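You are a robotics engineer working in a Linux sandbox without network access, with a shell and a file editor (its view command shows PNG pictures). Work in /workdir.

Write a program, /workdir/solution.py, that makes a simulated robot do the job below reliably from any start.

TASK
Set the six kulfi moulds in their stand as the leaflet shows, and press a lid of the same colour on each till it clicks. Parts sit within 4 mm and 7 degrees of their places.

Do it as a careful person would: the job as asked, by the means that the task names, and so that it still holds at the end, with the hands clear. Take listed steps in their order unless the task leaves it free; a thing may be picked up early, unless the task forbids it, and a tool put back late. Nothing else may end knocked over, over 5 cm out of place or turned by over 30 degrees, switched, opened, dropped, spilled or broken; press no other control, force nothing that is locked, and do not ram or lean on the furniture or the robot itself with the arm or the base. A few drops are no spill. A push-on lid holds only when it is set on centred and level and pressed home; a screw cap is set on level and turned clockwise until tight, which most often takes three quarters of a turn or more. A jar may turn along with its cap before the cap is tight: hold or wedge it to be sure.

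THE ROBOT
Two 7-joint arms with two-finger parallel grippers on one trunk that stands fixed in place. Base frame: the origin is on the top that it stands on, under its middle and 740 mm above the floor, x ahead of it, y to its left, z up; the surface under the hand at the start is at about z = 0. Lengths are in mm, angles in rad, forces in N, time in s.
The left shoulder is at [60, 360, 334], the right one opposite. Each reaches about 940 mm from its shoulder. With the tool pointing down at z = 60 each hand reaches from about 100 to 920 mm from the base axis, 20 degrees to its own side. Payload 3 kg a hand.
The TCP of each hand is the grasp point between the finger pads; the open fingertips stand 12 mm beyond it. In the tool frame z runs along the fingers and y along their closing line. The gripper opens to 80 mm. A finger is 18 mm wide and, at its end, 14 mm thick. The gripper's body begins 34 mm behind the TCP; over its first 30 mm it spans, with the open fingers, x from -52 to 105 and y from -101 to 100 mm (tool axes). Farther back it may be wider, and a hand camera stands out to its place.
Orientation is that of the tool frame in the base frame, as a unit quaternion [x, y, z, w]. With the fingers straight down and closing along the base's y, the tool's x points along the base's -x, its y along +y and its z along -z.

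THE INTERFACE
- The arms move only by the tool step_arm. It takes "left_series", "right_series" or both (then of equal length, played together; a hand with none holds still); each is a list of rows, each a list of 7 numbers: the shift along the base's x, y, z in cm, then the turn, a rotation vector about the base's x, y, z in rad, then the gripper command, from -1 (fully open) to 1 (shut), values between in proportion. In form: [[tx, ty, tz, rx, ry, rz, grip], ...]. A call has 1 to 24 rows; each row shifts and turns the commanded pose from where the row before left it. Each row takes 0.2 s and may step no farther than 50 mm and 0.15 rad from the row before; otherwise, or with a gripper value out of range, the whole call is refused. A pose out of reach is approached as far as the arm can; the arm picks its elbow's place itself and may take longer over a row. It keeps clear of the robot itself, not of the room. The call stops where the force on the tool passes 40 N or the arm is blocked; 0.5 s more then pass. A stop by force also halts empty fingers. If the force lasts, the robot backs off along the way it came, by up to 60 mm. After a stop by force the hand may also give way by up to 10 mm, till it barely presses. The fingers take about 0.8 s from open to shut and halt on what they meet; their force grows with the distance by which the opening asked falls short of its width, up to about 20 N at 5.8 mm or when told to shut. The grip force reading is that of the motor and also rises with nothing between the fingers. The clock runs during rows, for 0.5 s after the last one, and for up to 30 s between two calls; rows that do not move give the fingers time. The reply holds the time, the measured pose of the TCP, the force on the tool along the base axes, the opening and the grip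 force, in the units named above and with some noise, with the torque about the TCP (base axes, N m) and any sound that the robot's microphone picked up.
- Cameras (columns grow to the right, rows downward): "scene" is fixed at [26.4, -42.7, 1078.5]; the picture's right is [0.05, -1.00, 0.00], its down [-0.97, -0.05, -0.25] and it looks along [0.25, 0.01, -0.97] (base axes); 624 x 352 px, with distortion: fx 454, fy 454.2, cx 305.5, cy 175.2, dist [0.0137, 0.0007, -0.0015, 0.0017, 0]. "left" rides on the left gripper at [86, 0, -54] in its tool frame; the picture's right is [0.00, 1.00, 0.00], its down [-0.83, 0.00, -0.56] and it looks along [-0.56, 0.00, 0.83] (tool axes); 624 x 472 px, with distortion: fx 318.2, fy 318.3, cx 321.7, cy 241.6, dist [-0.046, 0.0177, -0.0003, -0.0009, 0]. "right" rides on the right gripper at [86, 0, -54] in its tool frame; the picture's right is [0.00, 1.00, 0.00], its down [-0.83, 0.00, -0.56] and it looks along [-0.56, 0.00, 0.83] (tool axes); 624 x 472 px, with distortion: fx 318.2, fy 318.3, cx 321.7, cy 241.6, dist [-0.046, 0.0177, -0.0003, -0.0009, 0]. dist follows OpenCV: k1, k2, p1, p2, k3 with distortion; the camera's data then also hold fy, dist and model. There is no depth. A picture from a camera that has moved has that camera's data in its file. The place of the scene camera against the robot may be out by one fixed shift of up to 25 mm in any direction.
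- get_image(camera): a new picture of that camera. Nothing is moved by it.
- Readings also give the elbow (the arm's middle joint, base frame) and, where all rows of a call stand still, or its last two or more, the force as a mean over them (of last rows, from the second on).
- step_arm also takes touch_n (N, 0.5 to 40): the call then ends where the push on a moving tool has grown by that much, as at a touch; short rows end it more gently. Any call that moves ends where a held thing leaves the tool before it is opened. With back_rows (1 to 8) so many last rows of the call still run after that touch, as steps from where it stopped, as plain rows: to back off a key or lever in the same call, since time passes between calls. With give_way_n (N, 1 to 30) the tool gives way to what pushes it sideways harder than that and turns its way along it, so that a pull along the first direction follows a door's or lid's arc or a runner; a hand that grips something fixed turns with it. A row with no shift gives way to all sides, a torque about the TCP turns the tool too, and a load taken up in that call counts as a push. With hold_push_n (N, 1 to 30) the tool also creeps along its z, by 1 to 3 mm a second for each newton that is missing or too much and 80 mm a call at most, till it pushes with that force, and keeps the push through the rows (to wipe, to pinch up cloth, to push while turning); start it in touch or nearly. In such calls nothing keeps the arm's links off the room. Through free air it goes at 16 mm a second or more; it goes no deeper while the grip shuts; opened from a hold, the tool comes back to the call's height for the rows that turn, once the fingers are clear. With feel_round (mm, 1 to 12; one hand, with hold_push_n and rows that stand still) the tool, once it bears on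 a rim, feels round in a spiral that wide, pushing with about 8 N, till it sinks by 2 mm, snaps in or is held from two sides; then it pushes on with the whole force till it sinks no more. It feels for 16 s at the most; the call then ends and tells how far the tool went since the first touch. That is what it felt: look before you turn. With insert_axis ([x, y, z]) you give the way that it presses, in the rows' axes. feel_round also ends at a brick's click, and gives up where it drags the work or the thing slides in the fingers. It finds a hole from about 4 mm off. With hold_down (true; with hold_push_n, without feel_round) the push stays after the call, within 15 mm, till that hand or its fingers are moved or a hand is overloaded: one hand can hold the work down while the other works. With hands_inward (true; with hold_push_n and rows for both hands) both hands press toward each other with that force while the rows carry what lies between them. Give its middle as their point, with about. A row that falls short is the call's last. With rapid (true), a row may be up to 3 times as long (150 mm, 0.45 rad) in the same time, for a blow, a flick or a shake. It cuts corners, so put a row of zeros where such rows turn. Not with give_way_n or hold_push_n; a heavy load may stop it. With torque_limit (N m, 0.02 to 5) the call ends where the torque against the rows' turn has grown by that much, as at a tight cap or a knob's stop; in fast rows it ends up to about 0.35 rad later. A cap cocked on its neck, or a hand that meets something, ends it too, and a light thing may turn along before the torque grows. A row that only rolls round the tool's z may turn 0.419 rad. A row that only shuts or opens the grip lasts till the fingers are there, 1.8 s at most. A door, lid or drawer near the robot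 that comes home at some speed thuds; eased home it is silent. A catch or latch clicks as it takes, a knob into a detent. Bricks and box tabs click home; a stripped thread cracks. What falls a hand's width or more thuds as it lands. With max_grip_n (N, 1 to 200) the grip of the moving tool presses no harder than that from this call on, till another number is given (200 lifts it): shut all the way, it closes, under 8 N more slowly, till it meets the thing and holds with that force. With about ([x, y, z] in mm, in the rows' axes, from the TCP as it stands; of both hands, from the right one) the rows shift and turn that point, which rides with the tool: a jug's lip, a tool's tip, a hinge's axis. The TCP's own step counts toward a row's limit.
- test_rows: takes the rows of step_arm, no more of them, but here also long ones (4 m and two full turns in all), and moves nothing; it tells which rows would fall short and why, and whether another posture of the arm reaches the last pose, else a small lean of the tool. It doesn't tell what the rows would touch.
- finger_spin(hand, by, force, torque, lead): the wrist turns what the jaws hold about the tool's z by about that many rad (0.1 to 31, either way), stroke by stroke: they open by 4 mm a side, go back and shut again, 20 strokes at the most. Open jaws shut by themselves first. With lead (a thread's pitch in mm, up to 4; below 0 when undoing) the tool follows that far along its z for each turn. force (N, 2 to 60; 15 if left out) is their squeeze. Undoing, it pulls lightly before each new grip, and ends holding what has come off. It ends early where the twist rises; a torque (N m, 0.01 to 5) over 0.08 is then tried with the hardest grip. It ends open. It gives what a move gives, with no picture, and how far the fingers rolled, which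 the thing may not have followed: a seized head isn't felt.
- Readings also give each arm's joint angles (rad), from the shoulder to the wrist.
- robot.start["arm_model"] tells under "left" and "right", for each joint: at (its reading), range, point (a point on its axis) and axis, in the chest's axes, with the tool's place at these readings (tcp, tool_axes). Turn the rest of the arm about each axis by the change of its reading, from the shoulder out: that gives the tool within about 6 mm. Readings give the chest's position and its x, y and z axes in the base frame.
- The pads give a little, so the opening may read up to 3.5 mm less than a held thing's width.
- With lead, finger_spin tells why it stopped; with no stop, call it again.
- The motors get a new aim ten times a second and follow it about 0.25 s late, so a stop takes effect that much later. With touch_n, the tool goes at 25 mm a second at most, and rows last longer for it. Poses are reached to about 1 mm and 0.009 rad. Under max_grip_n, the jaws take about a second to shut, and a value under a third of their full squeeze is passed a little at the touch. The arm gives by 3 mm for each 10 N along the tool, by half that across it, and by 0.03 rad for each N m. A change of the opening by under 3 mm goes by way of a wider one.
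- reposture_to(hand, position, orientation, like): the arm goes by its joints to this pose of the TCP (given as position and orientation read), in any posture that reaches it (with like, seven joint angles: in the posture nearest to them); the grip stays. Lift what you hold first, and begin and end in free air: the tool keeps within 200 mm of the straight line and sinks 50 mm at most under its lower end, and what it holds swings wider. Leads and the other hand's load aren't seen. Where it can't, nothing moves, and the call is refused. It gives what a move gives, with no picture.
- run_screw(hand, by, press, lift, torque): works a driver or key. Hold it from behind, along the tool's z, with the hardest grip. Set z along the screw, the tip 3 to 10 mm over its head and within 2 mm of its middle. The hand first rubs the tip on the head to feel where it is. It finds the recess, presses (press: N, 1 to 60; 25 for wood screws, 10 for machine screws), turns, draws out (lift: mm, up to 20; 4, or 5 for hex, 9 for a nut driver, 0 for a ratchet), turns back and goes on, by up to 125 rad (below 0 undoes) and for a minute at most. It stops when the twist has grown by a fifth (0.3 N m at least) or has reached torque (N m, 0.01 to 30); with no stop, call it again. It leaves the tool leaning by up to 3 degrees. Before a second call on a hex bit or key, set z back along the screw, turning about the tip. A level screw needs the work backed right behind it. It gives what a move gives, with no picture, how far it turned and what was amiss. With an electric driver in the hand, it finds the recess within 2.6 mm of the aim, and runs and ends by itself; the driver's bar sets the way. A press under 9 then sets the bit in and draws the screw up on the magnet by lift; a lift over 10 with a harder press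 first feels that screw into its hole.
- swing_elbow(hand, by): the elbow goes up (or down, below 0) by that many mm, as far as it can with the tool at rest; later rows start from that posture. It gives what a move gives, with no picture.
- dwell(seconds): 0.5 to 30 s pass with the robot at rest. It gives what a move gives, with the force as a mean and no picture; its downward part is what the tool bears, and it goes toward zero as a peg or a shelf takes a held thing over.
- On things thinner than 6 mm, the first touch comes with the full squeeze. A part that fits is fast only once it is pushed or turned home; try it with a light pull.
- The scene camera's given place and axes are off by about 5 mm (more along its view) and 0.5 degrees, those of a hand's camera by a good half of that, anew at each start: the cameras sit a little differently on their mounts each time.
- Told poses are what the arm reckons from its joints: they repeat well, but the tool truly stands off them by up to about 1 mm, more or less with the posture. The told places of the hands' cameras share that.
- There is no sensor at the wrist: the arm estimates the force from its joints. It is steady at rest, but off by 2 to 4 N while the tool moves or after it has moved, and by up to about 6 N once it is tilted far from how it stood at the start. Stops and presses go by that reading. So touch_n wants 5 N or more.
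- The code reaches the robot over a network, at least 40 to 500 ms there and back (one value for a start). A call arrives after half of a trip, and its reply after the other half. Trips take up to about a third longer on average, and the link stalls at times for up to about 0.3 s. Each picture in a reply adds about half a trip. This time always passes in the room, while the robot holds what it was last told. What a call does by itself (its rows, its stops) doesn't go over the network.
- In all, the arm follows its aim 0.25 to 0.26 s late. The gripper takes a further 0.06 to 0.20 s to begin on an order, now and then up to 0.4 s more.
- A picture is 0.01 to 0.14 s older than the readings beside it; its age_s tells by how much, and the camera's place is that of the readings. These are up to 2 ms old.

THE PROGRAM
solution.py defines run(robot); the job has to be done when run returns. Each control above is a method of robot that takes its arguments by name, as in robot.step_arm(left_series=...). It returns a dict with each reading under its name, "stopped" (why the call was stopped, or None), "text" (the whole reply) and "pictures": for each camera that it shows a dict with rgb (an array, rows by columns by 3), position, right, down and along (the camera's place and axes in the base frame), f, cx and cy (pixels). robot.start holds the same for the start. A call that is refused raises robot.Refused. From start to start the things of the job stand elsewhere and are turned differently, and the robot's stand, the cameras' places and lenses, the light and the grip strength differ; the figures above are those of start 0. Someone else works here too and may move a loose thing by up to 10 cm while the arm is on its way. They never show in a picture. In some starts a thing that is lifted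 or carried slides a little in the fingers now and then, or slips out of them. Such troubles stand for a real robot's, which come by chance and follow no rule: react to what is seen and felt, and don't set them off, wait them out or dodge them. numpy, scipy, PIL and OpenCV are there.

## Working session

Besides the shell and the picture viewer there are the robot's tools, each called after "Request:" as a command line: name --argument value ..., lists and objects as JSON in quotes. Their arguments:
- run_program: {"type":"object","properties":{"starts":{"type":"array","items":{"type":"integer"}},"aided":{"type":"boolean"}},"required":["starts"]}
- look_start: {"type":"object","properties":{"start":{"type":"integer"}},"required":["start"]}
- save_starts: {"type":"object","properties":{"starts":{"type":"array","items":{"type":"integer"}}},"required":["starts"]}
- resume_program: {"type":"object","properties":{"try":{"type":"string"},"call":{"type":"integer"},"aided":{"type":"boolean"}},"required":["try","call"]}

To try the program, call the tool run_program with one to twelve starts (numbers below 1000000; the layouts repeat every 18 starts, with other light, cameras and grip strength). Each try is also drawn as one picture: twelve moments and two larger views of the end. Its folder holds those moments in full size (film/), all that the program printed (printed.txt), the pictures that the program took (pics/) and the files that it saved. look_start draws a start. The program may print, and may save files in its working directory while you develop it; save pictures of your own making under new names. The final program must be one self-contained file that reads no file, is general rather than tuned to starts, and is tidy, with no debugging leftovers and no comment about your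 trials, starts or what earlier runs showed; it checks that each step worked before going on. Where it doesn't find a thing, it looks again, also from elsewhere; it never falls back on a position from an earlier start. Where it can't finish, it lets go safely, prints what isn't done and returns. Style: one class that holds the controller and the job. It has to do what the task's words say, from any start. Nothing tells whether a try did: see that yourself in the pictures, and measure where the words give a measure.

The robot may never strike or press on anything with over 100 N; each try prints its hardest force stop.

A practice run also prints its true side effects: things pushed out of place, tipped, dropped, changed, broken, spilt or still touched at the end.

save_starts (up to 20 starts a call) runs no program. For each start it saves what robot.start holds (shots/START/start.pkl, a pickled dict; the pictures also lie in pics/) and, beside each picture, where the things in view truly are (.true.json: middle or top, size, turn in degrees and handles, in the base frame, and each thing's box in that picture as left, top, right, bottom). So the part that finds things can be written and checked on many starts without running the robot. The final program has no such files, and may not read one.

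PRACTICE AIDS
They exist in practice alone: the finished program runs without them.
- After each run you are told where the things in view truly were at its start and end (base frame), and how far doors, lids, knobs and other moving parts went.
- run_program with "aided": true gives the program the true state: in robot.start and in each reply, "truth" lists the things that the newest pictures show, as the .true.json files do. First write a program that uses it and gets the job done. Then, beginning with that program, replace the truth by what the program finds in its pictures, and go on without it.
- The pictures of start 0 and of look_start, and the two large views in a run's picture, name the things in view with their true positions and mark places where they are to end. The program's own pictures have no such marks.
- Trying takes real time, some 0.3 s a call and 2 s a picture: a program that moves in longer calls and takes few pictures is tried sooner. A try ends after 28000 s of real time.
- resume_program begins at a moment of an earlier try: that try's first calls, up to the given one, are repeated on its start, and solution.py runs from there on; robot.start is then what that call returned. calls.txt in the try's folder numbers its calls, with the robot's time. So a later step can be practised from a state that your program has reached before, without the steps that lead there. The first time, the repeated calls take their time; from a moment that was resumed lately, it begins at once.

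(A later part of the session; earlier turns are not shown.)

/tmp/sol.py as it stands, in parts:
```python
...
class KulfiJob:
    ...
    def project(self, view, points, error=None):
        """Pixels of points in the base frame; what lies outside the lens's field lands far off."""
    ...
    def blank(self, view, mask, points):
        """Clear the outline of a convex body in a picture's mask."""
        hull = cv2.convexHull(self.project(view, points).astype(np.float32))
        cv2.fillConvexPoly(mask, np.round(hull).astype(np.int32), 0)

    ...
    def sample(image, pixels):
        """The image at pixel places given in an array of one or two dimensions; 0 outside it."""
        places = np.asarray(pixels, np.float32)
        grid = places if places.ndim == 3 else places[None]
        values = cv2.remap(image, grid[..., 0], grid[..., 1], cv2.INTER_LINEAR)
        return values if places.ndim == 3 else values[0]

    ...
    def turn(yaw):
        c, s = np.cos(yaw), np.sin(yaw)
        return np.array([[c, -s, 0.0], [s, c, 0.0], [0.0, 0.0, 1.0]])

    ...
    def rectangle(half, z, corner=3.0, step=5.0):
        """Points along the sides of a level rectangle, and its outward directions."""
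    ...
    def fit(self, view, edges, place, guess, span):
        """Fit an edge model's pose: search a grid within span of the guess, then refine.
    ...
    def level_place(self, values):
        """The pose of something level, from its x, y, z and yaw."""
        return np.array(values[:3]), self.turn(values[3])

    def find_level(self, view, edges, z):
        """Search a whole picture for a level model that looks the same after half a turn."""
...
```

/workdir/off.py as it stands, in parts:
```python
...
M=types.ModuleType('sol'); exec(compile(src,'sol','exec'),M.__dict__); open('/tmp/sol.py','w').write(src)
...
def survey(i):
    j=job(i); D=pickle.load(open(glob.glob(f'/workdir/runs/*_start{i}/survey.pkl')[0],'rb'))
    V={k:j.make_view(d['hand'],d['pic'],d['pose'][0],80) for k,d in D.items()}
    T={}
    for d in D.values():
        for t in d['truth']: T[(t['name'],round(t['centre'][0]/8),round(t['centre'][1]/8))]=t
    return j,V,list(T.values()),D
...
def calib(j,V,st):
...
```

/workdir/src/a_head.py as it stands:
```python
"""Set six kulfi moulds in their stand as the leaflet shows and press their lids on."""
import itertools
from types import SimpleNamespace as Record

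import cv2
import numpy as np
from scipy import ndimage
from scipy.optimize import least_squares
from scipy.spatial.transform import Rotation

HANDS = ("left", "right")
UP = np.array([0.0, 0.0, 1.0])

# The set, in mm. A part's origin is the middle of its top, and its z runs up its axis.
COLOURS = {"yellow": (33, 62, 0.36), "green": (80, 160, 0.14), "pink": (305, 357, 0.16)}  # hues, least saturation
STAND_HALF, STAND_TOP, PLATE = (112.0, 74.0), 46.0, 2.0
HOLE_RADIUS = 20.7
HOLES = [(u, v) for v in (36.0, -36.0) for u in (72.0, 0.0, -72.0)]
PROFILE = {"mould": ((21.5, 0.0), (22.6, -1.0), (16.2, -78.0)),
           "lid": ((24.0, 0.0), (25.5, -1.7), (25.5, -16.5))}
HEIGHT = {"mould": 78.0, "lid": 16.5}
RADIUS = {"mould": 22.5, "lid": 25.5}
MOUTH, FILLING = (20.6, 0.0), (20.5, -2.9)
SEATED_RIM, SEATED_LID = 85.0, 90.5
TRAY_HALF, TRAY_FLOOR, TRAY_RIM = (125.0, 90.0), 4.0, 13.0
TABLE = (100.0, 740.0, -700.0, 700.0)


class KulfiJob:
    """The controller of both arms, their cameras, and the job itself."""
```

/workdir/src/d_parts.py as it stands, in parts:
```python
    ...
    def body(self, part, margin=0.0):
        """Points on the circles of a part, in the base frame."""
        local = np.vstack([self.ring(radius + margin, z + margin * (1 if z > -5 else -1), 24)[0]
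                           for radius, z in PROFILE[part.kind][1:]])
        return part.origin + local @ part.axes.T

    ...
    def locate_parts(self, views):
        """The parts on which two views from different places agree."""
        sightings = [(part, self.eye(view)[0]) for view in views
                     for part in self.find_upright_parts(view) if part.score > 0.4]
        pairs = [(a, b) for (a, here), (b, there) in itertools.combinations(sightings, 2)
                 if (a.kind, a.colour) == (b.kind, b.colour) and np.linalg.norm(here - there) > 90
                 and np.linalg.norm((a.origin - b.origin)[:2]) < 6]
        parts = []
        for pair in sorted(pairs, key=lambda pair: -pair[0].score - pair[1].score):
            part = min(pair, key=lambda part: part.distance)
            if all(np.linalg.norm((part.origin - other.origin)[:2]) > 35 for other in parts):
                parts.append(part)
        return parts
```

```bash
cd /workdir && cat > t12.py <<'E'
from off import *
ims=[]
for i,ks in ((0,['L2','R0']),(4,['R2','R0']),(7,['R2','L2'])):
    j,V,T,D=survey(i)
    f=j.find_level(V['L3'],j.stand_edges,46); calib(j,V,f.values)
    t=[t for t in T if 'leaflet' in t['name'] or 'instruc' in t['name']][0]; print({k:t[k] for k in t if k!='box'})
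    yaw=np.radians(t['yaw']+90); R=j.turn(yaw); o=np.array([*t['centre'][:2],0])+R@[-96,0,0]
    lean=np.radians(26.7)
    row=[]
    for k in ks:
        u=np.arange(230,-230,-.6); w=np.arange(310,-15,-.6)
        P=o+(u[None,:,None]*np.array([0,1,0])+w[:,None,None]*np.array([np.sin(lean),0,np.cos(lean)]))@R.T
        im=j.sample(V[k].rgb,j.project(V[k],P)); im=(np.clip(im,0,1)*255).astype(np.uint8)[...,::-1].copy()
        cv2.rectangle(im,(int(20/.6),int(13/.6)),(int(440/.6),int(310/.6)),(0,0,255),1)
        row.append(im)
    ims.append(np.hstack(row))
cv2.imwrite('v/a.png',np.vstack(ims))
E
python t12.py
```

```text
{'name': 'kulfi leaflet', 'centre': [615.0, -3.0, 133.0], 'size': [420.0, 193.0, 265.0], 'yaw': -102.0, 'tilt': 0, 'foot_top_z': [0.0, 265.0]}
{'name': 'kulfi leaflet', 'centre': [620.0, -142.0, 133.0], 'size': [420.0, 193.0, 265.0], 'yaw': -94.0, 'tilt': 0, 'foot_top_z': [0.0, 265.0]}
{'name': 'kulfi leaflet', 'centre': [608.0, 43.0, 133.0], 'size': [420.0, 193.0, 265.0], 'yaw': -89.0, 'tilt': 0, 'foot_top_z': [0.0, 265.0]}
```

View /workdir/v/a.png

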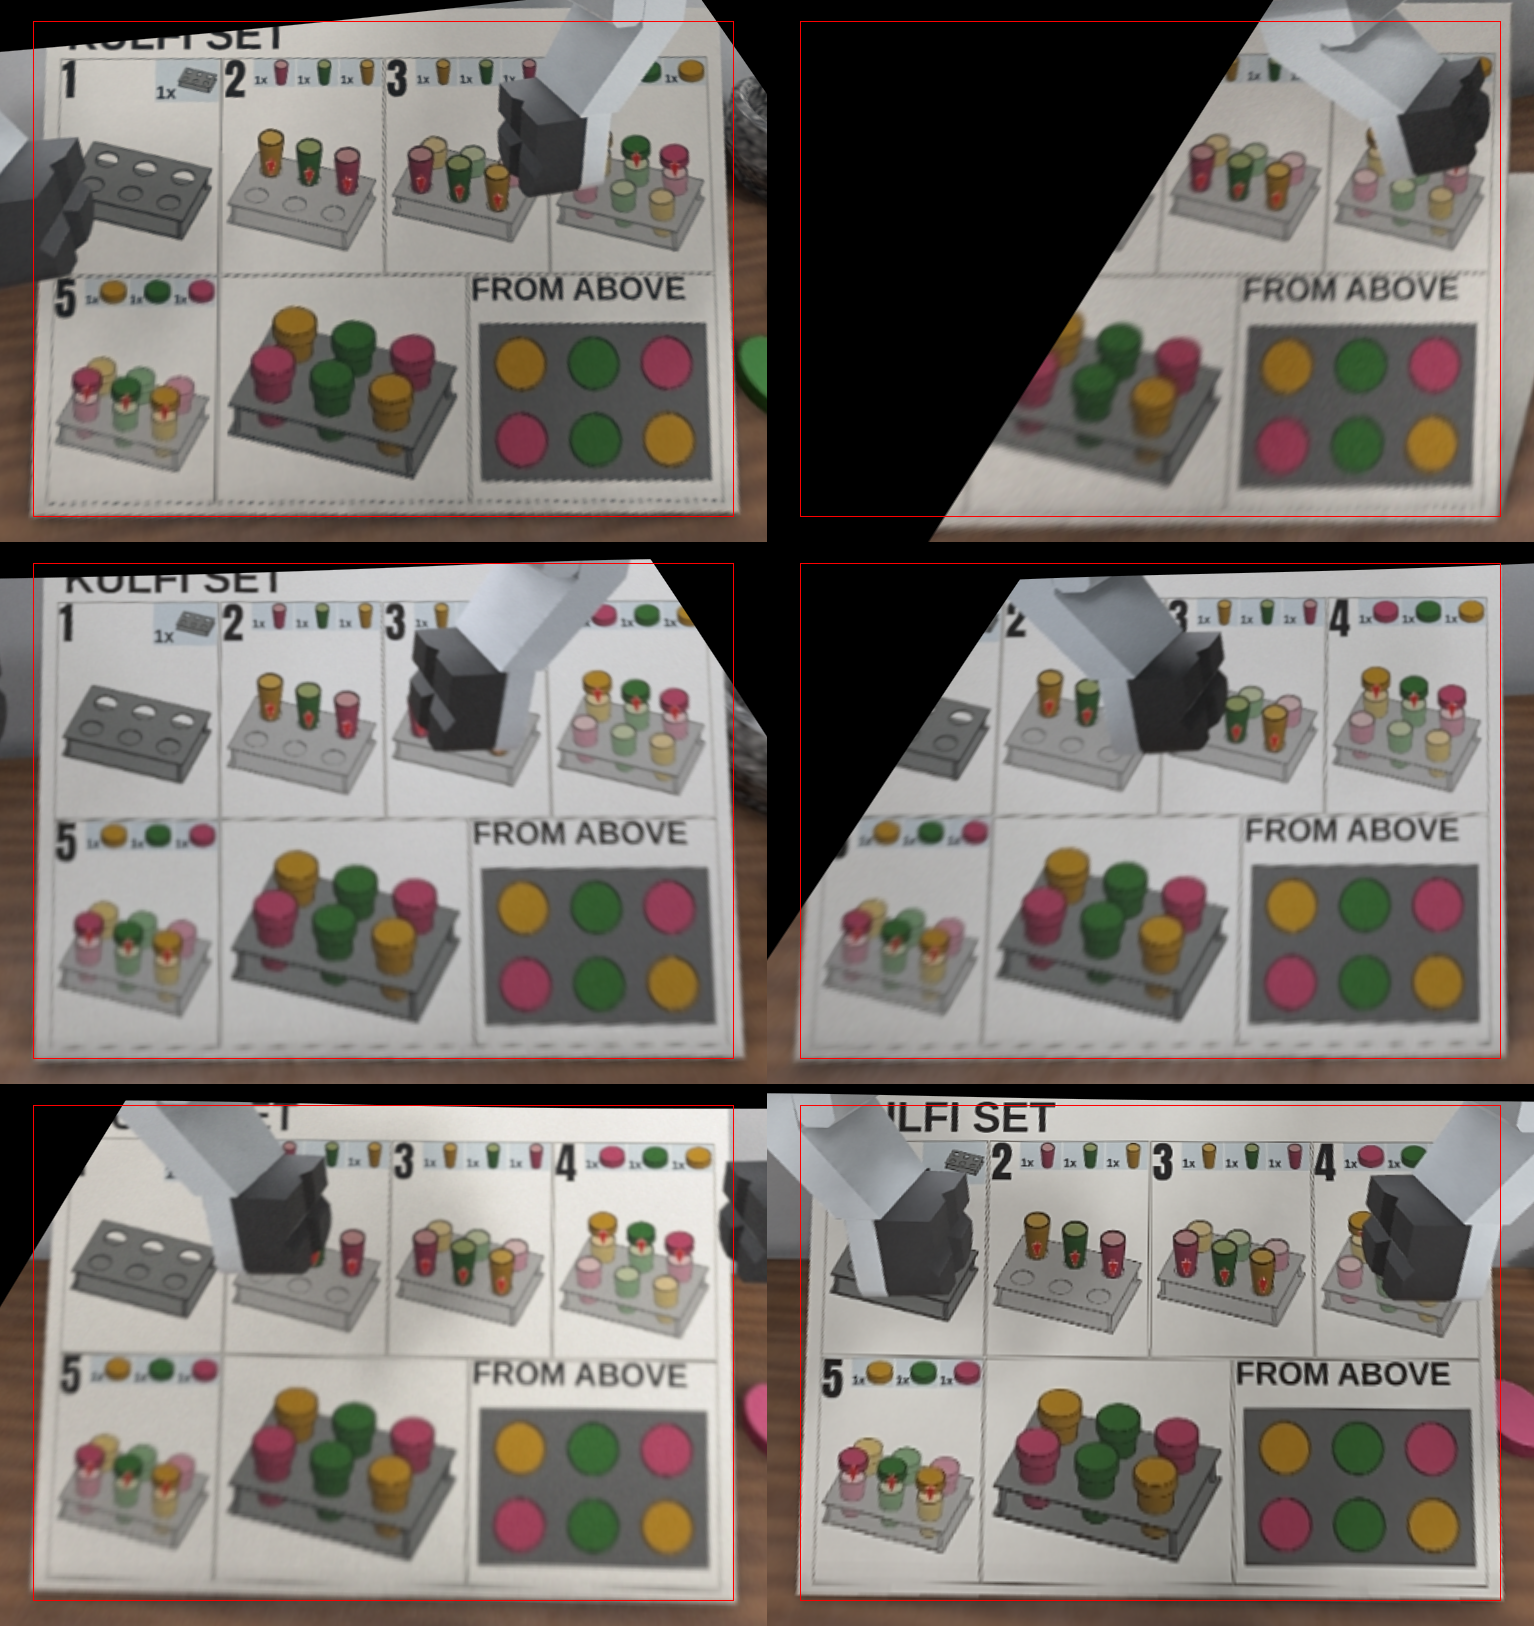

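```bash
cd /workdir && cat > t12.py <<'E'
from off import *
def edges(e=None):
    a=[(0,y,0) for y in np.arange(-205,206,6.)]; b=[(0,s*210,w) for s in(1,-1) for w in np.arange(5,260,5.)]
    return np.array(a+b,float),np.array([(0,1,0)]*len(a)+[(0,0,1)]*len(b),float)
def place(v): return np.array([v[0],v[1],0]),j.turn(v[2])@Rotation.from_euler('y',v[3]).as_matrix()
ims=[]
for i,ks in ((0,['L2','L3','R3']),(4,['R2','R3']),(7,['R2','L2','L3']),(2,['R2','L2','L3'])):
    j,V,T,D=survey(i)
    f=j.find_level(V['L3'],j.stand_edges,46); calib(j,V,f.values)
    t=[t for t in T if 'leaflet' in t['name']][0]
    yaw=np.radians(t['yaw']+90); R=j.turn(yaw); o=np.array([*t['centre'][:2],0])+R@[-96,0,0]
    for k in ks:
        f=j.fit(V[k],edges,place,[*o[:2],yaw,.55],(6,4,.02,.1)); print(i,k,f.values-[*o[:2],yaw,0],f.support,f.seen)
        oo,A=f.place
        u=np.arange(230,-230,-.5); w=np.arange(400,-15,-.5)
        P=oo+u[None,:,None]*A[:,1]+w[:,None,None]*A[:,2]
        px=j.project(V[k],P); out=[]
        for c,m in V[k].colours.items():
            n,l,s,cen=cv2.connectedComponentsWithStats((j.sample(m,px)>.5).astype(np.uint8))
            out+=[(round(230-.5*x,1),round(400-.5*y,1),round(np.sqrt(a[4]/np.pi),1)) for (x,y),a in zip(cen[1:],s[1:]) if 1500<a[4]<4500 and 230-.5*x<-60 and 400-.5*y<130 and 230-.5*x>-200]
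        print('   ',np.array(sorted(out)).tolist())
    ims.append((np.clip(j.sample(V[k].rgb,px),0,1)*255).astype(np.uint8)[...,::-1])
cv2.imwrite('v/a.png',cv2.resize(np.hstack(ims[:2]),None,fx=.7,fy=.7))
E
python t12.py
```

```text
0 L2 [2.01 2.86 0.   0.53] 0.95318836 0.847953216374269
    [[-177.1, 86.7, 33.5], [-176.9, 42.0, 31.8], [-132.2, 41.9, 32.5], [-132.2, 86.5, 32.5], [-87.2, 41.8, 33.8], [-87.2, 86.6, 32.2]]
0 L3 [ 1.83 -0.17  0.    0.55] 0.98967624 0.3216374269005848
    [[-124.8, 40.4, 26.4], [-84.4, 41.5, 33.5], [-84.4, 85.7, 32.0]]
0 R3 [-0.43 -0.21  0.01  0.55] 0.98379916 0.32748538011695905
    [[-169.8, 85.3, 33.5], [-169.6, 41.4, 32.0], [-125.1, 85.6, 32.1], [-124.9, 41.5, 32.2], [-80.3, 41.4, 33.9], [-80.3, 85.6, 31.9]]
4 R2 [-0.   -1.77  0.    0.5 ] 0.79327077 0.9649122807017544
    [[-173.4, 43.4, 32.5], [-172.3, 88.6, 34.0], [-128.7, 43.3, 32.6], [-127.9, 88.7, 32.2], [-84.4, 43.1, 34.3], [-83.5, 88.5, 32.0]]
4 R3 [ 0.53 -2.86  0.    0.44] 0.8069061 0.5263157894736842
    [[-171.9, 45.4, 32.9]]
7 R2 [ 2.05 -0.27 -0.01  0.49] 0.7824313 0.847953216374269
    [[-169.8, 43.6, 32.5], [-169.6, 89.0, 34.0], [-125.3, 43.5, 33.1], [-125.3, 89.1, 32.5], [-80.9, 43.5, 34.9], [-80.9, 89.2, 32.1]]
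7 L2 [ 1.87  1.05 -0.    0.49] 0.7813665 0.8654970760233918
    [[-171.6, 43.2, 32.7], [-171.0, 88.4, 33.6], [-127.0, 43.2, 32.8], [-126.6, 88.6, 32.3], [-82.6, 43.1, 34.1], [-82.3, 88.4, 32.5]]
7 L3 [ 2.16  0.01 -0.01  0.55] 0.99398625 0.30409356725146197
    [[-170.8, 86.5, 31.2], [-168.9, 41.9, 29.0], [-127.2, 85.6, 32.4], [-126.7, 41.5, 32.4], [-82.1, 85.6, 32.3], [-81.8, 41.4, 33.3]]
2 R2 [ 0.84 -0.57 -0.01  0.48] 0.8346589 0.7076023391812866
    [[-171.4, 44.0, 32.7], [-170.2, 89.4, 33.9], [-127.0, 43.8, 33.3], [-126.2, 89.5, 32.5], [-82.4, 44.0, 34.6], [-81.9, 89.4, 32.4]]
2 L2 [ 2.23 -5.74 -0.    0.53] 0.96469235 0.9766081871345029
    [[-168.6, 86.5, 33.6], [-168.4, 42.0, 32.2], [-123.9, 86.5, 32.3], [-123.6, 41.8, 32.3], [-78.9, 41.9, 33.6], [-78.9, 86.6, 32.1]]
2 L3 [ 2.43  1.38 -0.    0.52] 0.99322826 0.4093567251461988
    [[-124.2, 90.3, 22.6], [-85.9, 87.3, 31.9], [-81.9, 42.1, 28.2]]
```

```bash
cd /workdir && python - <<'E'
s=open('src/a_head.py').read()
s=s.replace('TABLE = (100.0','''LEAFLET_HALF, LEAFLET_HEIGHT, LEAFLET_DEPTH, LEAFLET_LEAN = 210.0, 265.0, 193.0, 0.53
DISCS = [(0.0, y, z) for z in (86.5, 42.0) for y in (-171.7, -127.0, -82.3)]  # the leaflet's picture of HOLES
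TABLE = (100.0''')
open('src/a_head.py','w').write(s)
s=open('src/d_parts.py').read()
s=s.replace("if part.score > 0.4]",'if part.score > (0.5 if part.kind == "lid" else 0.4)]')
open('src/d_parts.py','w').write(s)
E
cat > src/e_table.py <<'E'

    # ------------------------------------------------------------------ the leaflet, the trays and other things

    def leaflet_place(self, values):
        """The pose of the leaflet's sheet, from the middle of its foot and its yaw."""
        lean = Rotation.from_euler("y", LEAFLET_LEAN).as_matrix()
        return np.array([values[0], values[1], 0.0]), self.turn(values[2]) @ lean

    @staticmethod
    def leaflet_edges(eye=None):
        foot = [(0, y, 0) for y in np.arange(5 - LEAFLET_HALF, LEAFLET_HALF, 6)]
        sides = [(0, side * LEAFLET_HALF, z) for side in (1, -1) for z in np.arange(5, LEAFLET_HEIGHT, 5)]
        return np.array(foot + sides), np.array([(0, 1.0, 0)] * len(foot) + [(0, 0, 1.0)] * len(sides))

    def read_leaflet(self, view):
        """The leaflet's pose, with the colour that its picture from above gives each hole; or None."""
        blobs = []
        for colour, mask in view.colours.items():
            count, _, stats, centres = cv2.connectedComponentsWithStats(mask.astype(np.uint8) * view.clear)
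            blobs += [(centres[k], colour) for k in range(1, count) if 80 < stats[k, 4] < 3000
                      and stats[k, 4] > 0.62 * stats[k, 2] * stats[k, 3]]
        eye, axes = self.eye(view)
        for seed, _ in blobs if len(blobs) >= len(DISCS) else []:
            group = sorted(blobs, key=lambda blob: np.linalg.norm(blob[0] - seed))[:len(DISCS)]
            pixels = np.array([centre for centre, _ in group])
            rays = np.c_[(pixels - (view.lens["cx"], view.lens["cy"])) / view.lens["f"], np.ones(len(group))] @ axes
            spots = (eye + rays * (55 - eye[2]) / rays[:, 2:])[:, :2]
            along = np.linalg.svd(spots - spots.mean(0))[2][0]
            along *= np.sign(along[1])
            rows = np.argsort(-spots @ (along[1], -along[0])).reshape(2, 3)
            order = np.concatenate([row[np.argsort(spots[row] @ along)] for row in rows])

            def misfit(values):
                origin, frame = self.leaflet_place(values)
                return (self.project(view, origin + np.array(DISCS) @ frame.T) - pixels[order]).ravel()

            best = least_squares(misfit, [*(spots.mean(0) - DISCS[1][1] * along), np.arctan2(-along[0], along[1])])
            if np.abs(best.fun).max() < 3.0:
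                leaflet = self.fit(view, self.leaflet_edges, self.leaflet_place, best.x, (5, 6, 0.03))
                leaflet.colours = [group[k][1] for k in order]
                return leaflet
        return None

    def leaflet_points(self):
        """Points on the leaflet's sheet and on the prop behind it."""
        x, y, yaw = self.leaflet.values
        ridge = LEAFLET_HEIGHT * np.tan(LEAFLET_LEAN)
        local = [(foot + share * (ridge - foot), across, share * LEAFLET_HEIGHT) for foot in (0, LEAFLET_DEPTH)
                 for share in np.linspace(0, 1, 24) for across in np.linspace(-LEAFLET_HALF, LEAFLET_HALF, 31)]
        return (x, y, 0) + np.array(local) @ self.turn(yaw).T

    def block(self, values, half):
        """The corners of a level box that stands on the table, given the pose of its top."""
        origin, axes = self.level_place(values)
        return origin + np.array(list(itertools.product((-half[0], half[0]), (-half[1], half[1]),
                                                        (0, -origin[2])))) @ axes.T

    def mark_bare_table(self, view):
        """Strike off the clutter map what this view shows as bare wood, or as a thing that is known."""
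        wood = (view.hue > 11) & (view.hue < 32) & (view.saturation > 0.15) & (view.saturation < 0.7)
        unknown = 1 - cv2.morphologyEx(wood.astype(np.uint8), cv2.MORPH_OPEN, np.ones((7, 7), np.uint8))
        bodies = [self.body(part, 4) for part in self.parts] + [self.block(self.stand, np.add(STAND_HALF, 5))]
        for points in bodies + [self.block(tray, np.add(TRAY_HALF, 6)) for tray in self.trays]:
            self.blank(view, unknown, points)
        self.clutter &= self.sample((1 - unknown) * view.clear, self.project(view, GROUND)) == 0

    def clutter_points(self):
        """Points of a heap on each patch of the table that has never been seen bare."""
        depth = ndimage.distance_transform_edt(ndimage.binary_opening(self.clutter, np.ones((3, 3)))) * CELL
        top = np.where(depth > 0, np.minimum(10 + 2.5 * depth, 140), -1)
        return np.vstack([GROUND[(top >= z) & (top < z + 60)] + z * UP for z in range(10, 141, 15)])
E
python - <<'E'
s=open('/workdir/src/a_head.py').read()
s=s.replace('TABLE = (100.0, 740.0, -700.0, 700.0)','''TABLE, CELL = (100.0, 740.0, -700.0, 700.0), 10.0
GROUND = np.stack(np.broadcast_arrays(*np.ix_(np.arange(100, 820, CELL), np.arange(-760, 760, CELL)), 0.0), -1)''')
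open('/workdir/src/a_head.py','w').write(s)
E
cat > t13.py <<'E'
from off import *
ims=[]
KS=['L0','L1','L2','L3','R0','R1','R2','R3']
for i in range(9):
    j,V,T,D=survey(i)
    f=j.find_level(V['L3'],j.stand_edges,46); o=calib(j,V,f.values); j.stand=np.array([*o['left'][0][:2],46,o['left'][0][2]])
    t=[t for t in T if 'leaflet' in t['name']][0]
    yaw=np.radians(t['yaw']+90); o=np.array([*t['centre'][:2],0])+j.turn(yaw)@[-96,0,0]
    print(i,end=' ')
    for k in KS:
        l=j.read_leaflet(V[k])
        if l: print(k,''.join(c[0] for c in l.colours),np.round((l.values-[*o[:2],yaw])*[1,1,57],0),round(l.support,2),round(l.seen,1),end=' | '); j.leaflet=l
    print()
    tr=[t for t in T if 'tray' in t['name']]; j.trays=[]
    for k in ['L1','R1','L3','R3']:
        f=j.find_level(V[k],j.tray_edges,13); t=min(tr,key=lambda t:np.hypot(*(f.values[:2]-t['centre'][:2])))
        print('   ',k,f.values[:3]-[*t['centre'][:2],13],round((np.degrees(f.values[3])-t['yaw']+45)%90-45,1),round(f.support,2),round(f.seen,2),end='')
        if k[1]=='1': j.trays.append(f.values)
    print()
    j.parts=j.locate_parts([V[k] for k in KS]); j.clutter=np.ones(M.GROUND.shape[:2],bool)
    for k in KS: j.mark_bare_table(V[k])
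    im=np.zeros((72,152,3),np.uint8)+60
    P=j.clutter_points()
    for p in P[np.argsort(P[:,2])]: im[int((p[0]-100)/10),int((p[1]+760)/10)]=(0,0,100+p[2])
    for p in j.leaflet_points(): im[min(71,int((p[0]-100)/10)),int((p[1]+760)/10)]=255
    for p in j.parts: im[int((p.origin[0]-100)/10),int((p.origin[1]+760)/10)]=(0,255,0) if p.kind=='lid' else (255,255,0)
    ims.append(cv2.resize(im[::-1,::-1],None,fx=4,fy=4,interpolation=cv2.INTER_NEAREST))
cv2.imwrite('v/a.png',np.vstack([np.hstack(ims[i:i+3]) for i in (0,3,6)]))
E
time python t13.py
```

```text
0 L2 pgyygp [ 0. -5.  0.] 0.96 0.8 | R0 pgyygp [-2.  2.  0.] 0.96 0.6 | R2 pgyygp [-0. -1.  0.] 0.89 0.8 | R3 pgyygp [-0. -0.  0.] 0.98 0.3 | 
    L1 [-1.84 -2.55 -3.92] 0.1 0.85 1.0    R1 [-0.23  1.08  0.25] 0.2 0.92 1.0    L3 [ 0.22 -0.74  1.67] 0.1 0.96 1.0    R3 [ 0.16  1.67 -1.11] 0.3 0.93 1.0
1 L2 pgyygp [ 1. -5. -0.] 0.97 0.9 | R0 pgyygp [-0.  1. -0.] 0.98 0.5 | R2 pgyygp [ 1. -3. -0.] 0.91 0.9 | R3 pgyygp [ 2. -2. -0.] 0.99 0.4 | 
    L1 [ 0.05 -0.84 -9.41] -0.0 0.97 1.0    R1 [-1.05 -0.66 -5.04] 0.1 0.96 1.0    L3 [  40.49 -258.62   -3.02] -0.8 0.7 1.0    R3 [0.43 0.21 0.02] -0.0 0.94 1.0
2 L2 pgyygp [ 2. -6. -0.] 0.96 1.0 | R0 pgyygp [ 1.  0. -0.] 0.98 0.7 | R2 pgyygp [ 1. -4. -0.] 0.8 0.7 | 
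    L1 [-1.91 -1.95 -6.64] -0.1 0.8 1.0    R1 [ 0.08 -1.71 -5.08] -0.2 0.89 1.0    L3 [ 1.3  -1.38 -2.66] -0.0 0.84 1.0    R3 [-0.79 -3.17 -1.66] 0.0 0.58 1.0
3 L2 pgyygp [ 3. -7. -0.] 0.96 0.9 | R0 pgyygp [ 3. -1. -0.] 0.95 0.7 | R1 pgyygp [ 3. -1. -0.] 0.98 0.4 | R2 pgyygp [ 3. -5. -0.] 0.91 0.8 | 
    L1 [ 2.05 -0.97 -5.29] 0.1 0.76 1.0    R1 [-111.68 -254.35    0.25] -1.2 0.78 1.0    L3 [-0.39 -0.07 -3.25] 0.0 0.86 1.0    R3 [ 0.34 -2.67 -0.39] -0.2 0.69 1.0
4 L2 pgyygp [ 0. -1.  0.] 0.93 0.8 | R0 pgyygp [ 0. -3.  0.] 0.93 0.8 | R1 pgyygp [ 1. -3.  0.] 0.94 0.4 | R2 pgyygp [ 0. -0.  0.] 0.91 1.0 | 
    L1 [-2.5   4.39 -3.9 ] -0.1 0.83 1.0    R1 [-2.02 -2.87 -4.9 ] -0.2 0.92 1.0    L3 [-0.93 -1.78 -5.58] -0.3 0.81 1.0    R3 [-1.89 -2.56 -1.23] -0.2 0.66 1.0
5 L2 pgyygp [2. 2. 1.] 0.97 1.0 | R0 pgyygp [ 1. -0.  0.] 0.96 0.7 | R1 pgyygp [1. 0. 0.] 0.99 0.4 | R2 pgyygp [ 2. -4.  0.] 0.77 0.8 | 
    L1 [ 1.95 -0.27 -5.88] 0.5 0.8 1.0    R1 [ 1.14  0.92 -5.53] 0.0 0.96 1.0    L3 [-1.85  3.33 -4.49] 0.4 0.8 1.0    R3 [-1.8   1.89 -5.54] 0.2 0.71 1.0
6 L2 pgyygp [ 1.  1. -0.] 0.93 0.8 | R0 pgyygp [ 1. -1. -0.] 0.85 0.9 | R1 pgyygp [ 0. -2.  0.] 0.86 0.4 | R2 pgyygp [ 1.  1. -0.] 0.88 1.0 | 
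    L1 [-1.83  7.6  -5.06] 0.2 0.71 1.0    R1 [-1.25 -0.28  0.26] 0.0 0.93 1.0    L3 [  0.59 269.72   8.7 ] 0.1 0.68 1.0    R3 [ 1.49 -2.01 -2.33] -0.2 0.72 1.0
7 L2 pgyygp [ 2. -3. -0.] 0.96 0.8 | R0 pgyygp [ 3.  2. -1.] 0.97 0.5 | R2 pgyygp [ 2.  6. -1.] 0.93 0.8 | R3 pgyygp [ 2. -3. -1.] 0.98 0.4 | 
    L1 [ 0.71 -0.67 -7.81] 0.3 0.81 1.0    R1 [ 0.68  2.32 -4.97] -0.3 0.9 1.0    L3 [-1.56  2.05 -4.35] -0.0 0.78 1.0    R3 [-1.79  0.19  0.88] -0.4 0.89 1.0
8 L2 pgyygp [ 2.  5. -0.] 0.96 0.7 | R0 pgyygp [ 1.  1. -0.] 0.97 0.4 | R2 pgyygp [ 2.  5. -0.] 0.89 1.0 | R3 pgyygp [ 2. -2. -0.] 0.99 0.4 | 
    L1 [-1.27 -0.95 -8.74] -0.0 0.8 1.0    R1 [-0.56 -1.61  0.95] -0.0 0.91 1.0    L3 [ 0.33 -0.28 -0.76] -0.0 0.96 1.0    R3 [-0.23 -0.58  1.32] 0.0 0.94 1.0
real	1m25.430s
user	1m39.244s
sys	0m1.091s
```

View /workdir/v/a.png

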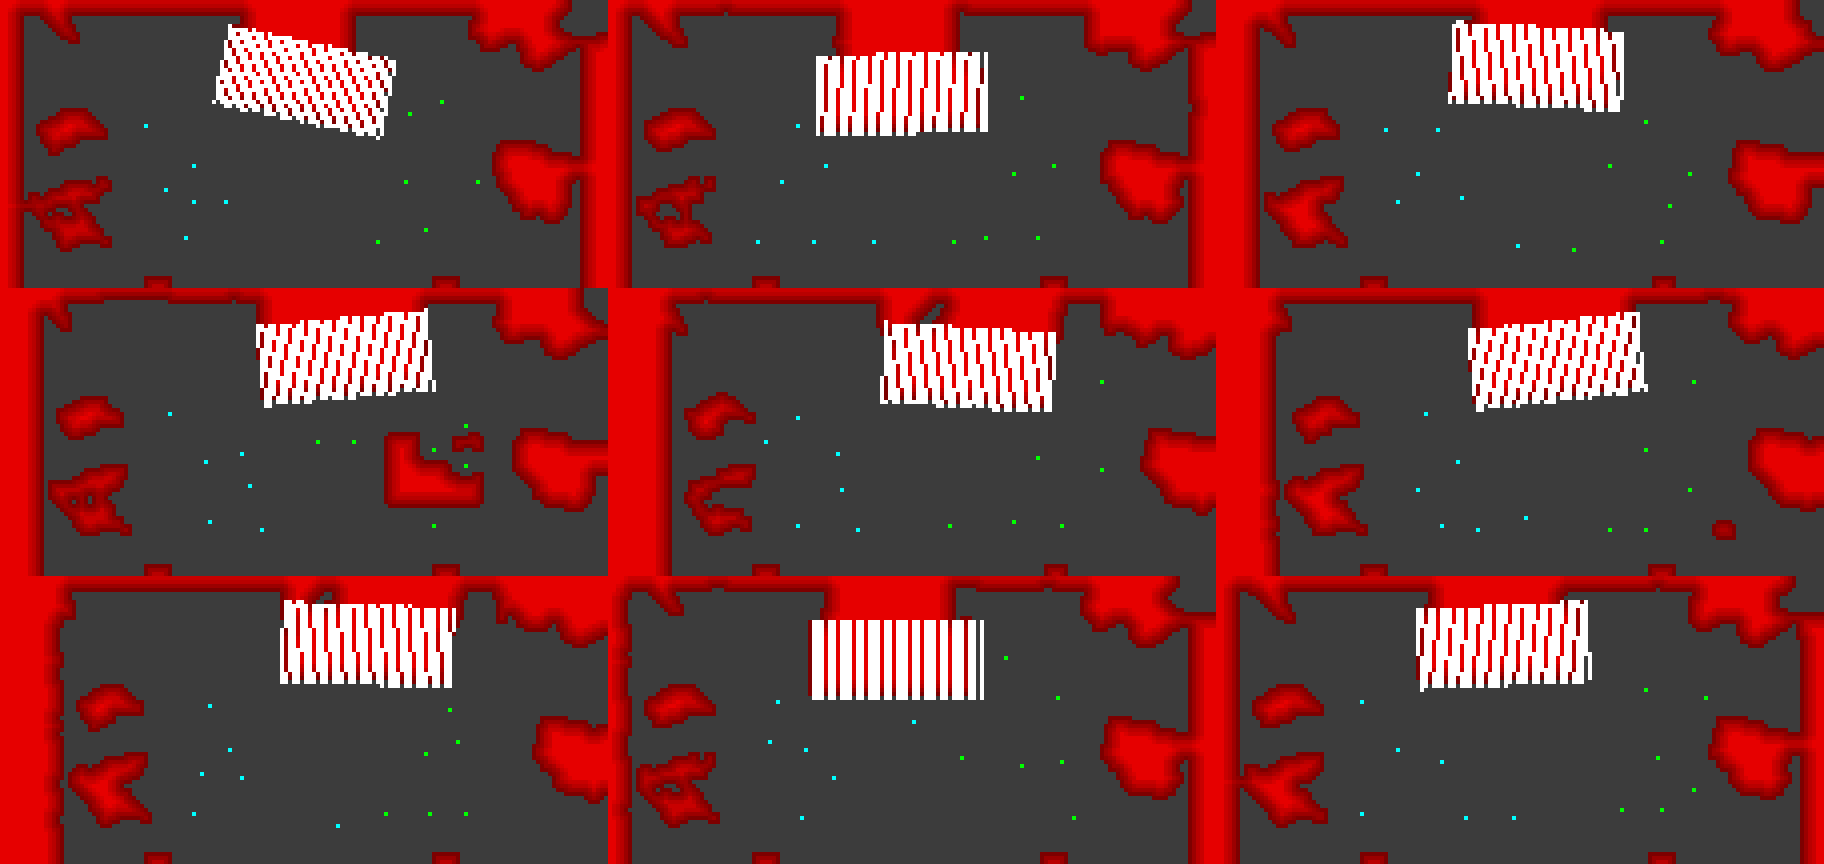

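```bash
cd /workdir && cat > t14.py <<'E'
from off import *
ims=[]
for i,k,nm in ((4,'R1','right'),(4,'L1','left'),(7,'Rc0','right'),(7,'R1','right')):
    j,V,T,D=survey(i)
    f=j.find_level(V['L3'],j.stand_edges,46); o=calib(j,V,f.values)
    t=min([t for t in T if 'tray' in t['name']],key=lambda t:t['centre'][1]*(1 if nm=='right' else -1)); print({k:t[k] for k in t if k!='box'})
    o=np.array([*t['centre'][:2],13]); R=j.turn(np.radians(t['yaw']))
    u=np.arange(-140,140,.3); w=np.arange(-105,105,.3)
    P=o+(u[None,:,None]*np.array([1,0,0])+w[:,None,None]*np.array([0,1,0]))@R.T
    im=(np.clip(j.sample(V[k].rgb,j.project(V[k],P)),0,1)**.7*255).astype(np.uint8)[...,::-1].copy()
    for d in (0,5,10):
        for s in (-1,1):
            for x in (-60,0,60):
                cv2.circle(im,(int((x+140)/.3),int((s*(90-d)+105)/.3)),2,(0,0,255),-1); cv2.circle(im,(int((s*(125-d)+140)/.3),int((x+105)/.3)),2,(0,0,255),-1)
    ims.append(im)
cv2.imwrite('v/a.png',np.vstack([np.hstack(ims[:2]),np.hstack(ims[2:])]))
E
python t14.py
```

```text
{'name': 'small grey tray', 'centre': [360.0, -375.0, 7.0], 'size': [250.0, 180.0, 13.0], 'yaw': -90.0, 'tilt': 0, 'foot_top_z': [0.0, 13.0]}
{'name': 'small black tray', 'centre': [360.0, 175.0, 7.0], 'size': [250.0, 180.0, 13.0], 'yaw': -90.0, 'tilt': 0, 'foot_top_z': [0.0, 13.0]}
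{'name': 'small grey tray', 'centre': [360.0, -275.0, 7.0], 'size': [250.0, 180.0, 13.0], 'yaw': -90.0, 'tilt': 0, 'foot_top_z': [0.0, 13.0]}
{'name': 'small grey tray', 'centre': [360.0, -275.0, 7.0], 'size': [250.0, 180.0, 13.0], 'yaw': -90.0, 'tilt': 0, 'foot_top_z': [0.0, 13.0]}
```

View /workdir/v/a.png

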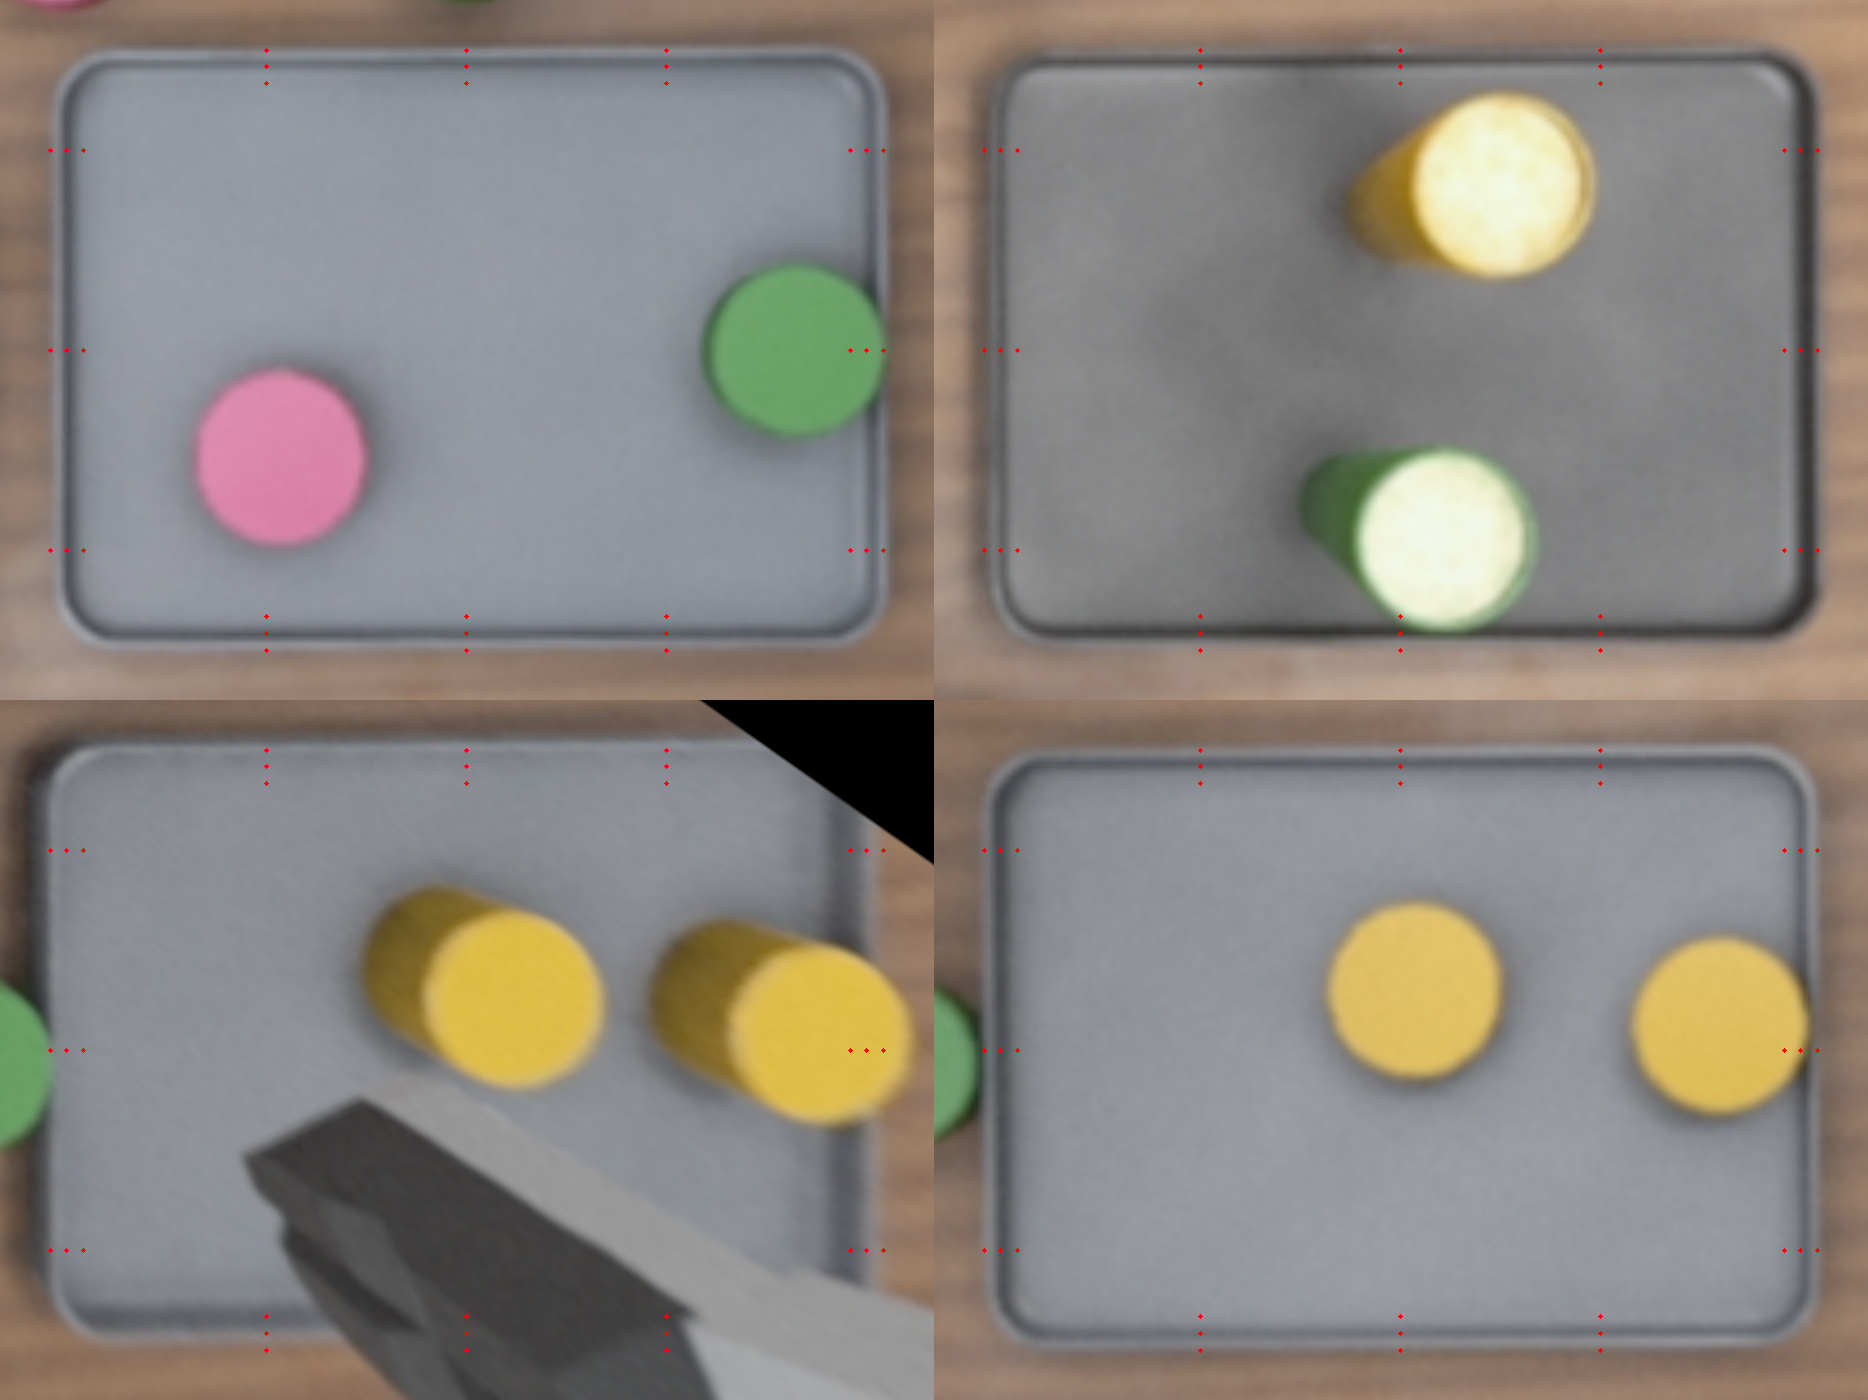

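```bash
cd /workdir && python - <<'E'
import pickle,numpy as np
s=pickle.load(open('shots/0/start.pkl','rb'))
print(s.keys())
m=s['arm_model']
for h in ('left','right'):
    print(h,{k:v for k,v in m[h].items() if k!='joints'} if isinstance(m[h],dict) else '')
    for j in (m[h]['joints'] if isinstance(m[h],dict) else m[h]): print('  ',j)
E
cat runs/004_start0/calls.txt | sed -n 50,66p | cut -c1-260; grep -i -m5 "stop" runs/004_start0/printed.txt | cut -c1-400; cat runs/006_start0/printed.txt | head -5 | cut -c1-300
```

```text
dict_keys(['stopped', 'text', 'time_s', 'left_position', 'left_orientation', 'left_force', 'left_ft_torque', 'left_finger_gap', 'left_finger_force', 'left_joint angles', 'left_elbow', 'right_position', 'right_orientation', 'right_force', 'right_ft_torque', 'right_finger_gap', 'right_finger_force', 'right_joint angles', 'right_elbow', 'chest position', 'chest axes', 'pictures', 'arm_model'])
left {'at': [0.07627, 0.11641, 0.05079, 2.12895, -0.00698, 0.89535, 0.13352], 'range': [[-2.86234, 2.86234], [-1.72788, 1.72788], [-2.86234, 2.86234], [0.10472, 3.03687], [-2.86234, 2.86234], [-0.57596, 3.12414], [-3.64774, 2.07694]], 'point': [[60.0, 360.0, 0.0], [60.0, 360.0, 0.0], [96.6, 357.2, 313.9], [177.9, 346.8, 304.3], [526.4, 301.3, 129.0], [526.4, 301.3, 129.0], [613.7, 289.8, 22.1]], 'axis': [[0.0, 0.0, -1.0], [0.0762, 0.9971, 0.0], [-0.1158, 0.0089, -0.9932], [0.1264, 0.992, -0.0059], [-0.7744, 0.1024, 0.6243], [0.1307, 0.9914, -0.0005], [-0.0012, 0.0006, 1.0]], 'slides': [False, False, False, False, False, False, False], 'tcp': [613.9, 289.7, -77.9], 'tool_axes': [[-1.0, -0.0025, -0.0012], [-0.0025, 1.0, -0.0006], [0.0012, -0.0006, -1.0]]}
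50 78.1 s step_arm
51 78.6 s get_image
52 80.8 s step_arm
53 82.9 s step_arm
54 83.3 s get_image
55 85.5 s step_arm
56 86.1 s get_image
57 89.1 s step_arm
58 90.4 s step_arm
59 91.0 s get_image
60 93.9 s step_arm
61 94.5 s get_image
62 96.3 s step_arm
63 97.9 s step_arm
64 99.5 s step_arm
65 101.0 s step_arm
66 102.7 s step_arm
down 5.7 [317.4, 275.3, 70.0] F [-1.7, 1.7, 0.9] T [-0.41, -0.35, 0.04] gap 64.0 0.1 stop None {}
grip 8.1 [317.4, 275.3, 70.0] F [-2.4, 1.3, 0.5] T [-0.34, -0.4, 0.06] gap 43.6 20.1 stop None {}
up 10.7 [317.6, 275.1, 175.5] F [-1.5, 0.7, -3.4] T [-0.24, -0.3, -0.02] gap 43.6 20.5 stop None {}
in 18.4 [394.6, 28.8, 80.5] F [-3.0, 2.4, -1.1] T [-0.43, -0.33, -0.05] gap 43.6 20.7 stop None {}
STOP stopped in row 4 (left hand): the force on the tool changed by as much as was asked; the commanded pose now lies on the row's line, as far along as the tool got
start 90.4 [393.5, 30.3, 112.6] F [1.7, 0.3, 1.1] T [-0.07, 0.17, 0.3] gap 50.4 19.9 stop None {'arm_model': {'left': {'at': [0.07627, 0.11641, 0.05079, 2.12895, -0.00698, 0.89535, 0.13352], 'range': [[-2.86234, 2.86234], [-1.72788, 1.72788], [-2.86234, 2.86234], [0.10472, 3.03687], [-2.86234, 2.862
(0, 1) [0.8 2.2] -> [ 1.   1.8 97.9] [-0.8, 0.7, 0.8] True None [([395.0, 30.0, 46.0], 0), ([396.0, 32.0, 92.0], 0)]
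(0, -1) [ 0.2 -1.4] -> [ 0.  -1.  91.9] [1.9, 0.4, -0.5] False None [([395.0, 29.0, 46.0], 0), ([395.0, 29.0, 86.0], 1)]
(0, 2) [-0.2  2.6] -> [ 0.3  2.4 98.2] [-1.6, 0.5, 0.4] True None [([395.0, 30.0, 46.0], 0), ([395.0, 32.0, 93.0], 0)]
(0, -2) [-0.3 -1.9] -> [-0.5 -2.2 91.2] [-1.1, 0.7, 0.1] False None [([395.0, 29.0, 46.0], 1), ([394.0, 28.0, 86.0], 0)]Traceback (most recent call last):
  File "<stdin>", line 7, in <module>
KeyError: 'joints'
```

```bash
cd /workdir && python - <<'E'
import pickle,numpy as np
s=pickle.load(open('shots/0/start.pkl','rb'))
m=s['arm_model']['right']; print(m['range'],m['axis'],m['point'])
D=pickle.load(open('runs/005_start0/survey.pkl','rb'))
from scipy.spatial.transform import Rotation as R
for k in ('Lc0','Lc2','Rc0','Rc2','L1','R3'):
    d=D[k]; p,A=d['pose']; y=R.from_matrix(A).as_euler('ZXY'); sh=(60,360 if k[0]=='L' else -360)
    print(k,np.round(y,2),round(y[0]-np.arctan2(p[1]-sh[1],p[0]-sh[0]),2),np.round(d['q'],2))
E
```

```text
[[-2.86234, 2.86234], [-1.72788, 1.72788], [-2.86234, 2.86234], [0.10472, 3.03687], [-2.86234, 2.86234], [-0.57596, 3.12414], [-3.64774, 2.07694]] [[0.0, 0.0, 1.0], [-0.1024, 0.9947, 0.0], [-0.053, -0.0055, 0.9986], [-0.2089, 0.9779, -0.0057], [0.8494, 0.1785, -0.4966], [-0.205, 0.9788, 0.0013], [0.0013, 0.0016, -1.0]] [[60.0, -360.0, 0.0], [60.0, -360.0, 0.0], [43.3, -361.7, 315.6], [123.8, -344.5, 320.0], [490.0, -267.0, 200.9], [490.0, -267.0, 200.9], [576.3, -248.8, 94.0]]
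Lc0 [ 0.55  0.01 -3.14] 1.5 [ 0.3  -0.09  0.65  2.57  0.09  0.65  1.43]
Lc2 [-2.44 -0.    3.14] -1.49 [ 0.5  -0.09  0.46  2.57  0.06  0.65 -1.54]
Rc0 [-0.55 -0.   -3.14] -1.5 [ 0.3  -0.09  0.66  2.56  0.09  0.65  1.44]
Rc2 [2.45 0.01 3.14] 1.5 [ 0.47 -0.07  0.48  2.56  0.06  0.65 -1.55]
L1 [ 0.    0.   -2.54] 0.09 [ 0.05 -0.24  0.01  2.26  0.04  1.73  0.06]
R3 [ 0.   -0.   -2.54] -0.75 [0.27 0.05 0.34 1.95 0.32 1.65 0.56]
```

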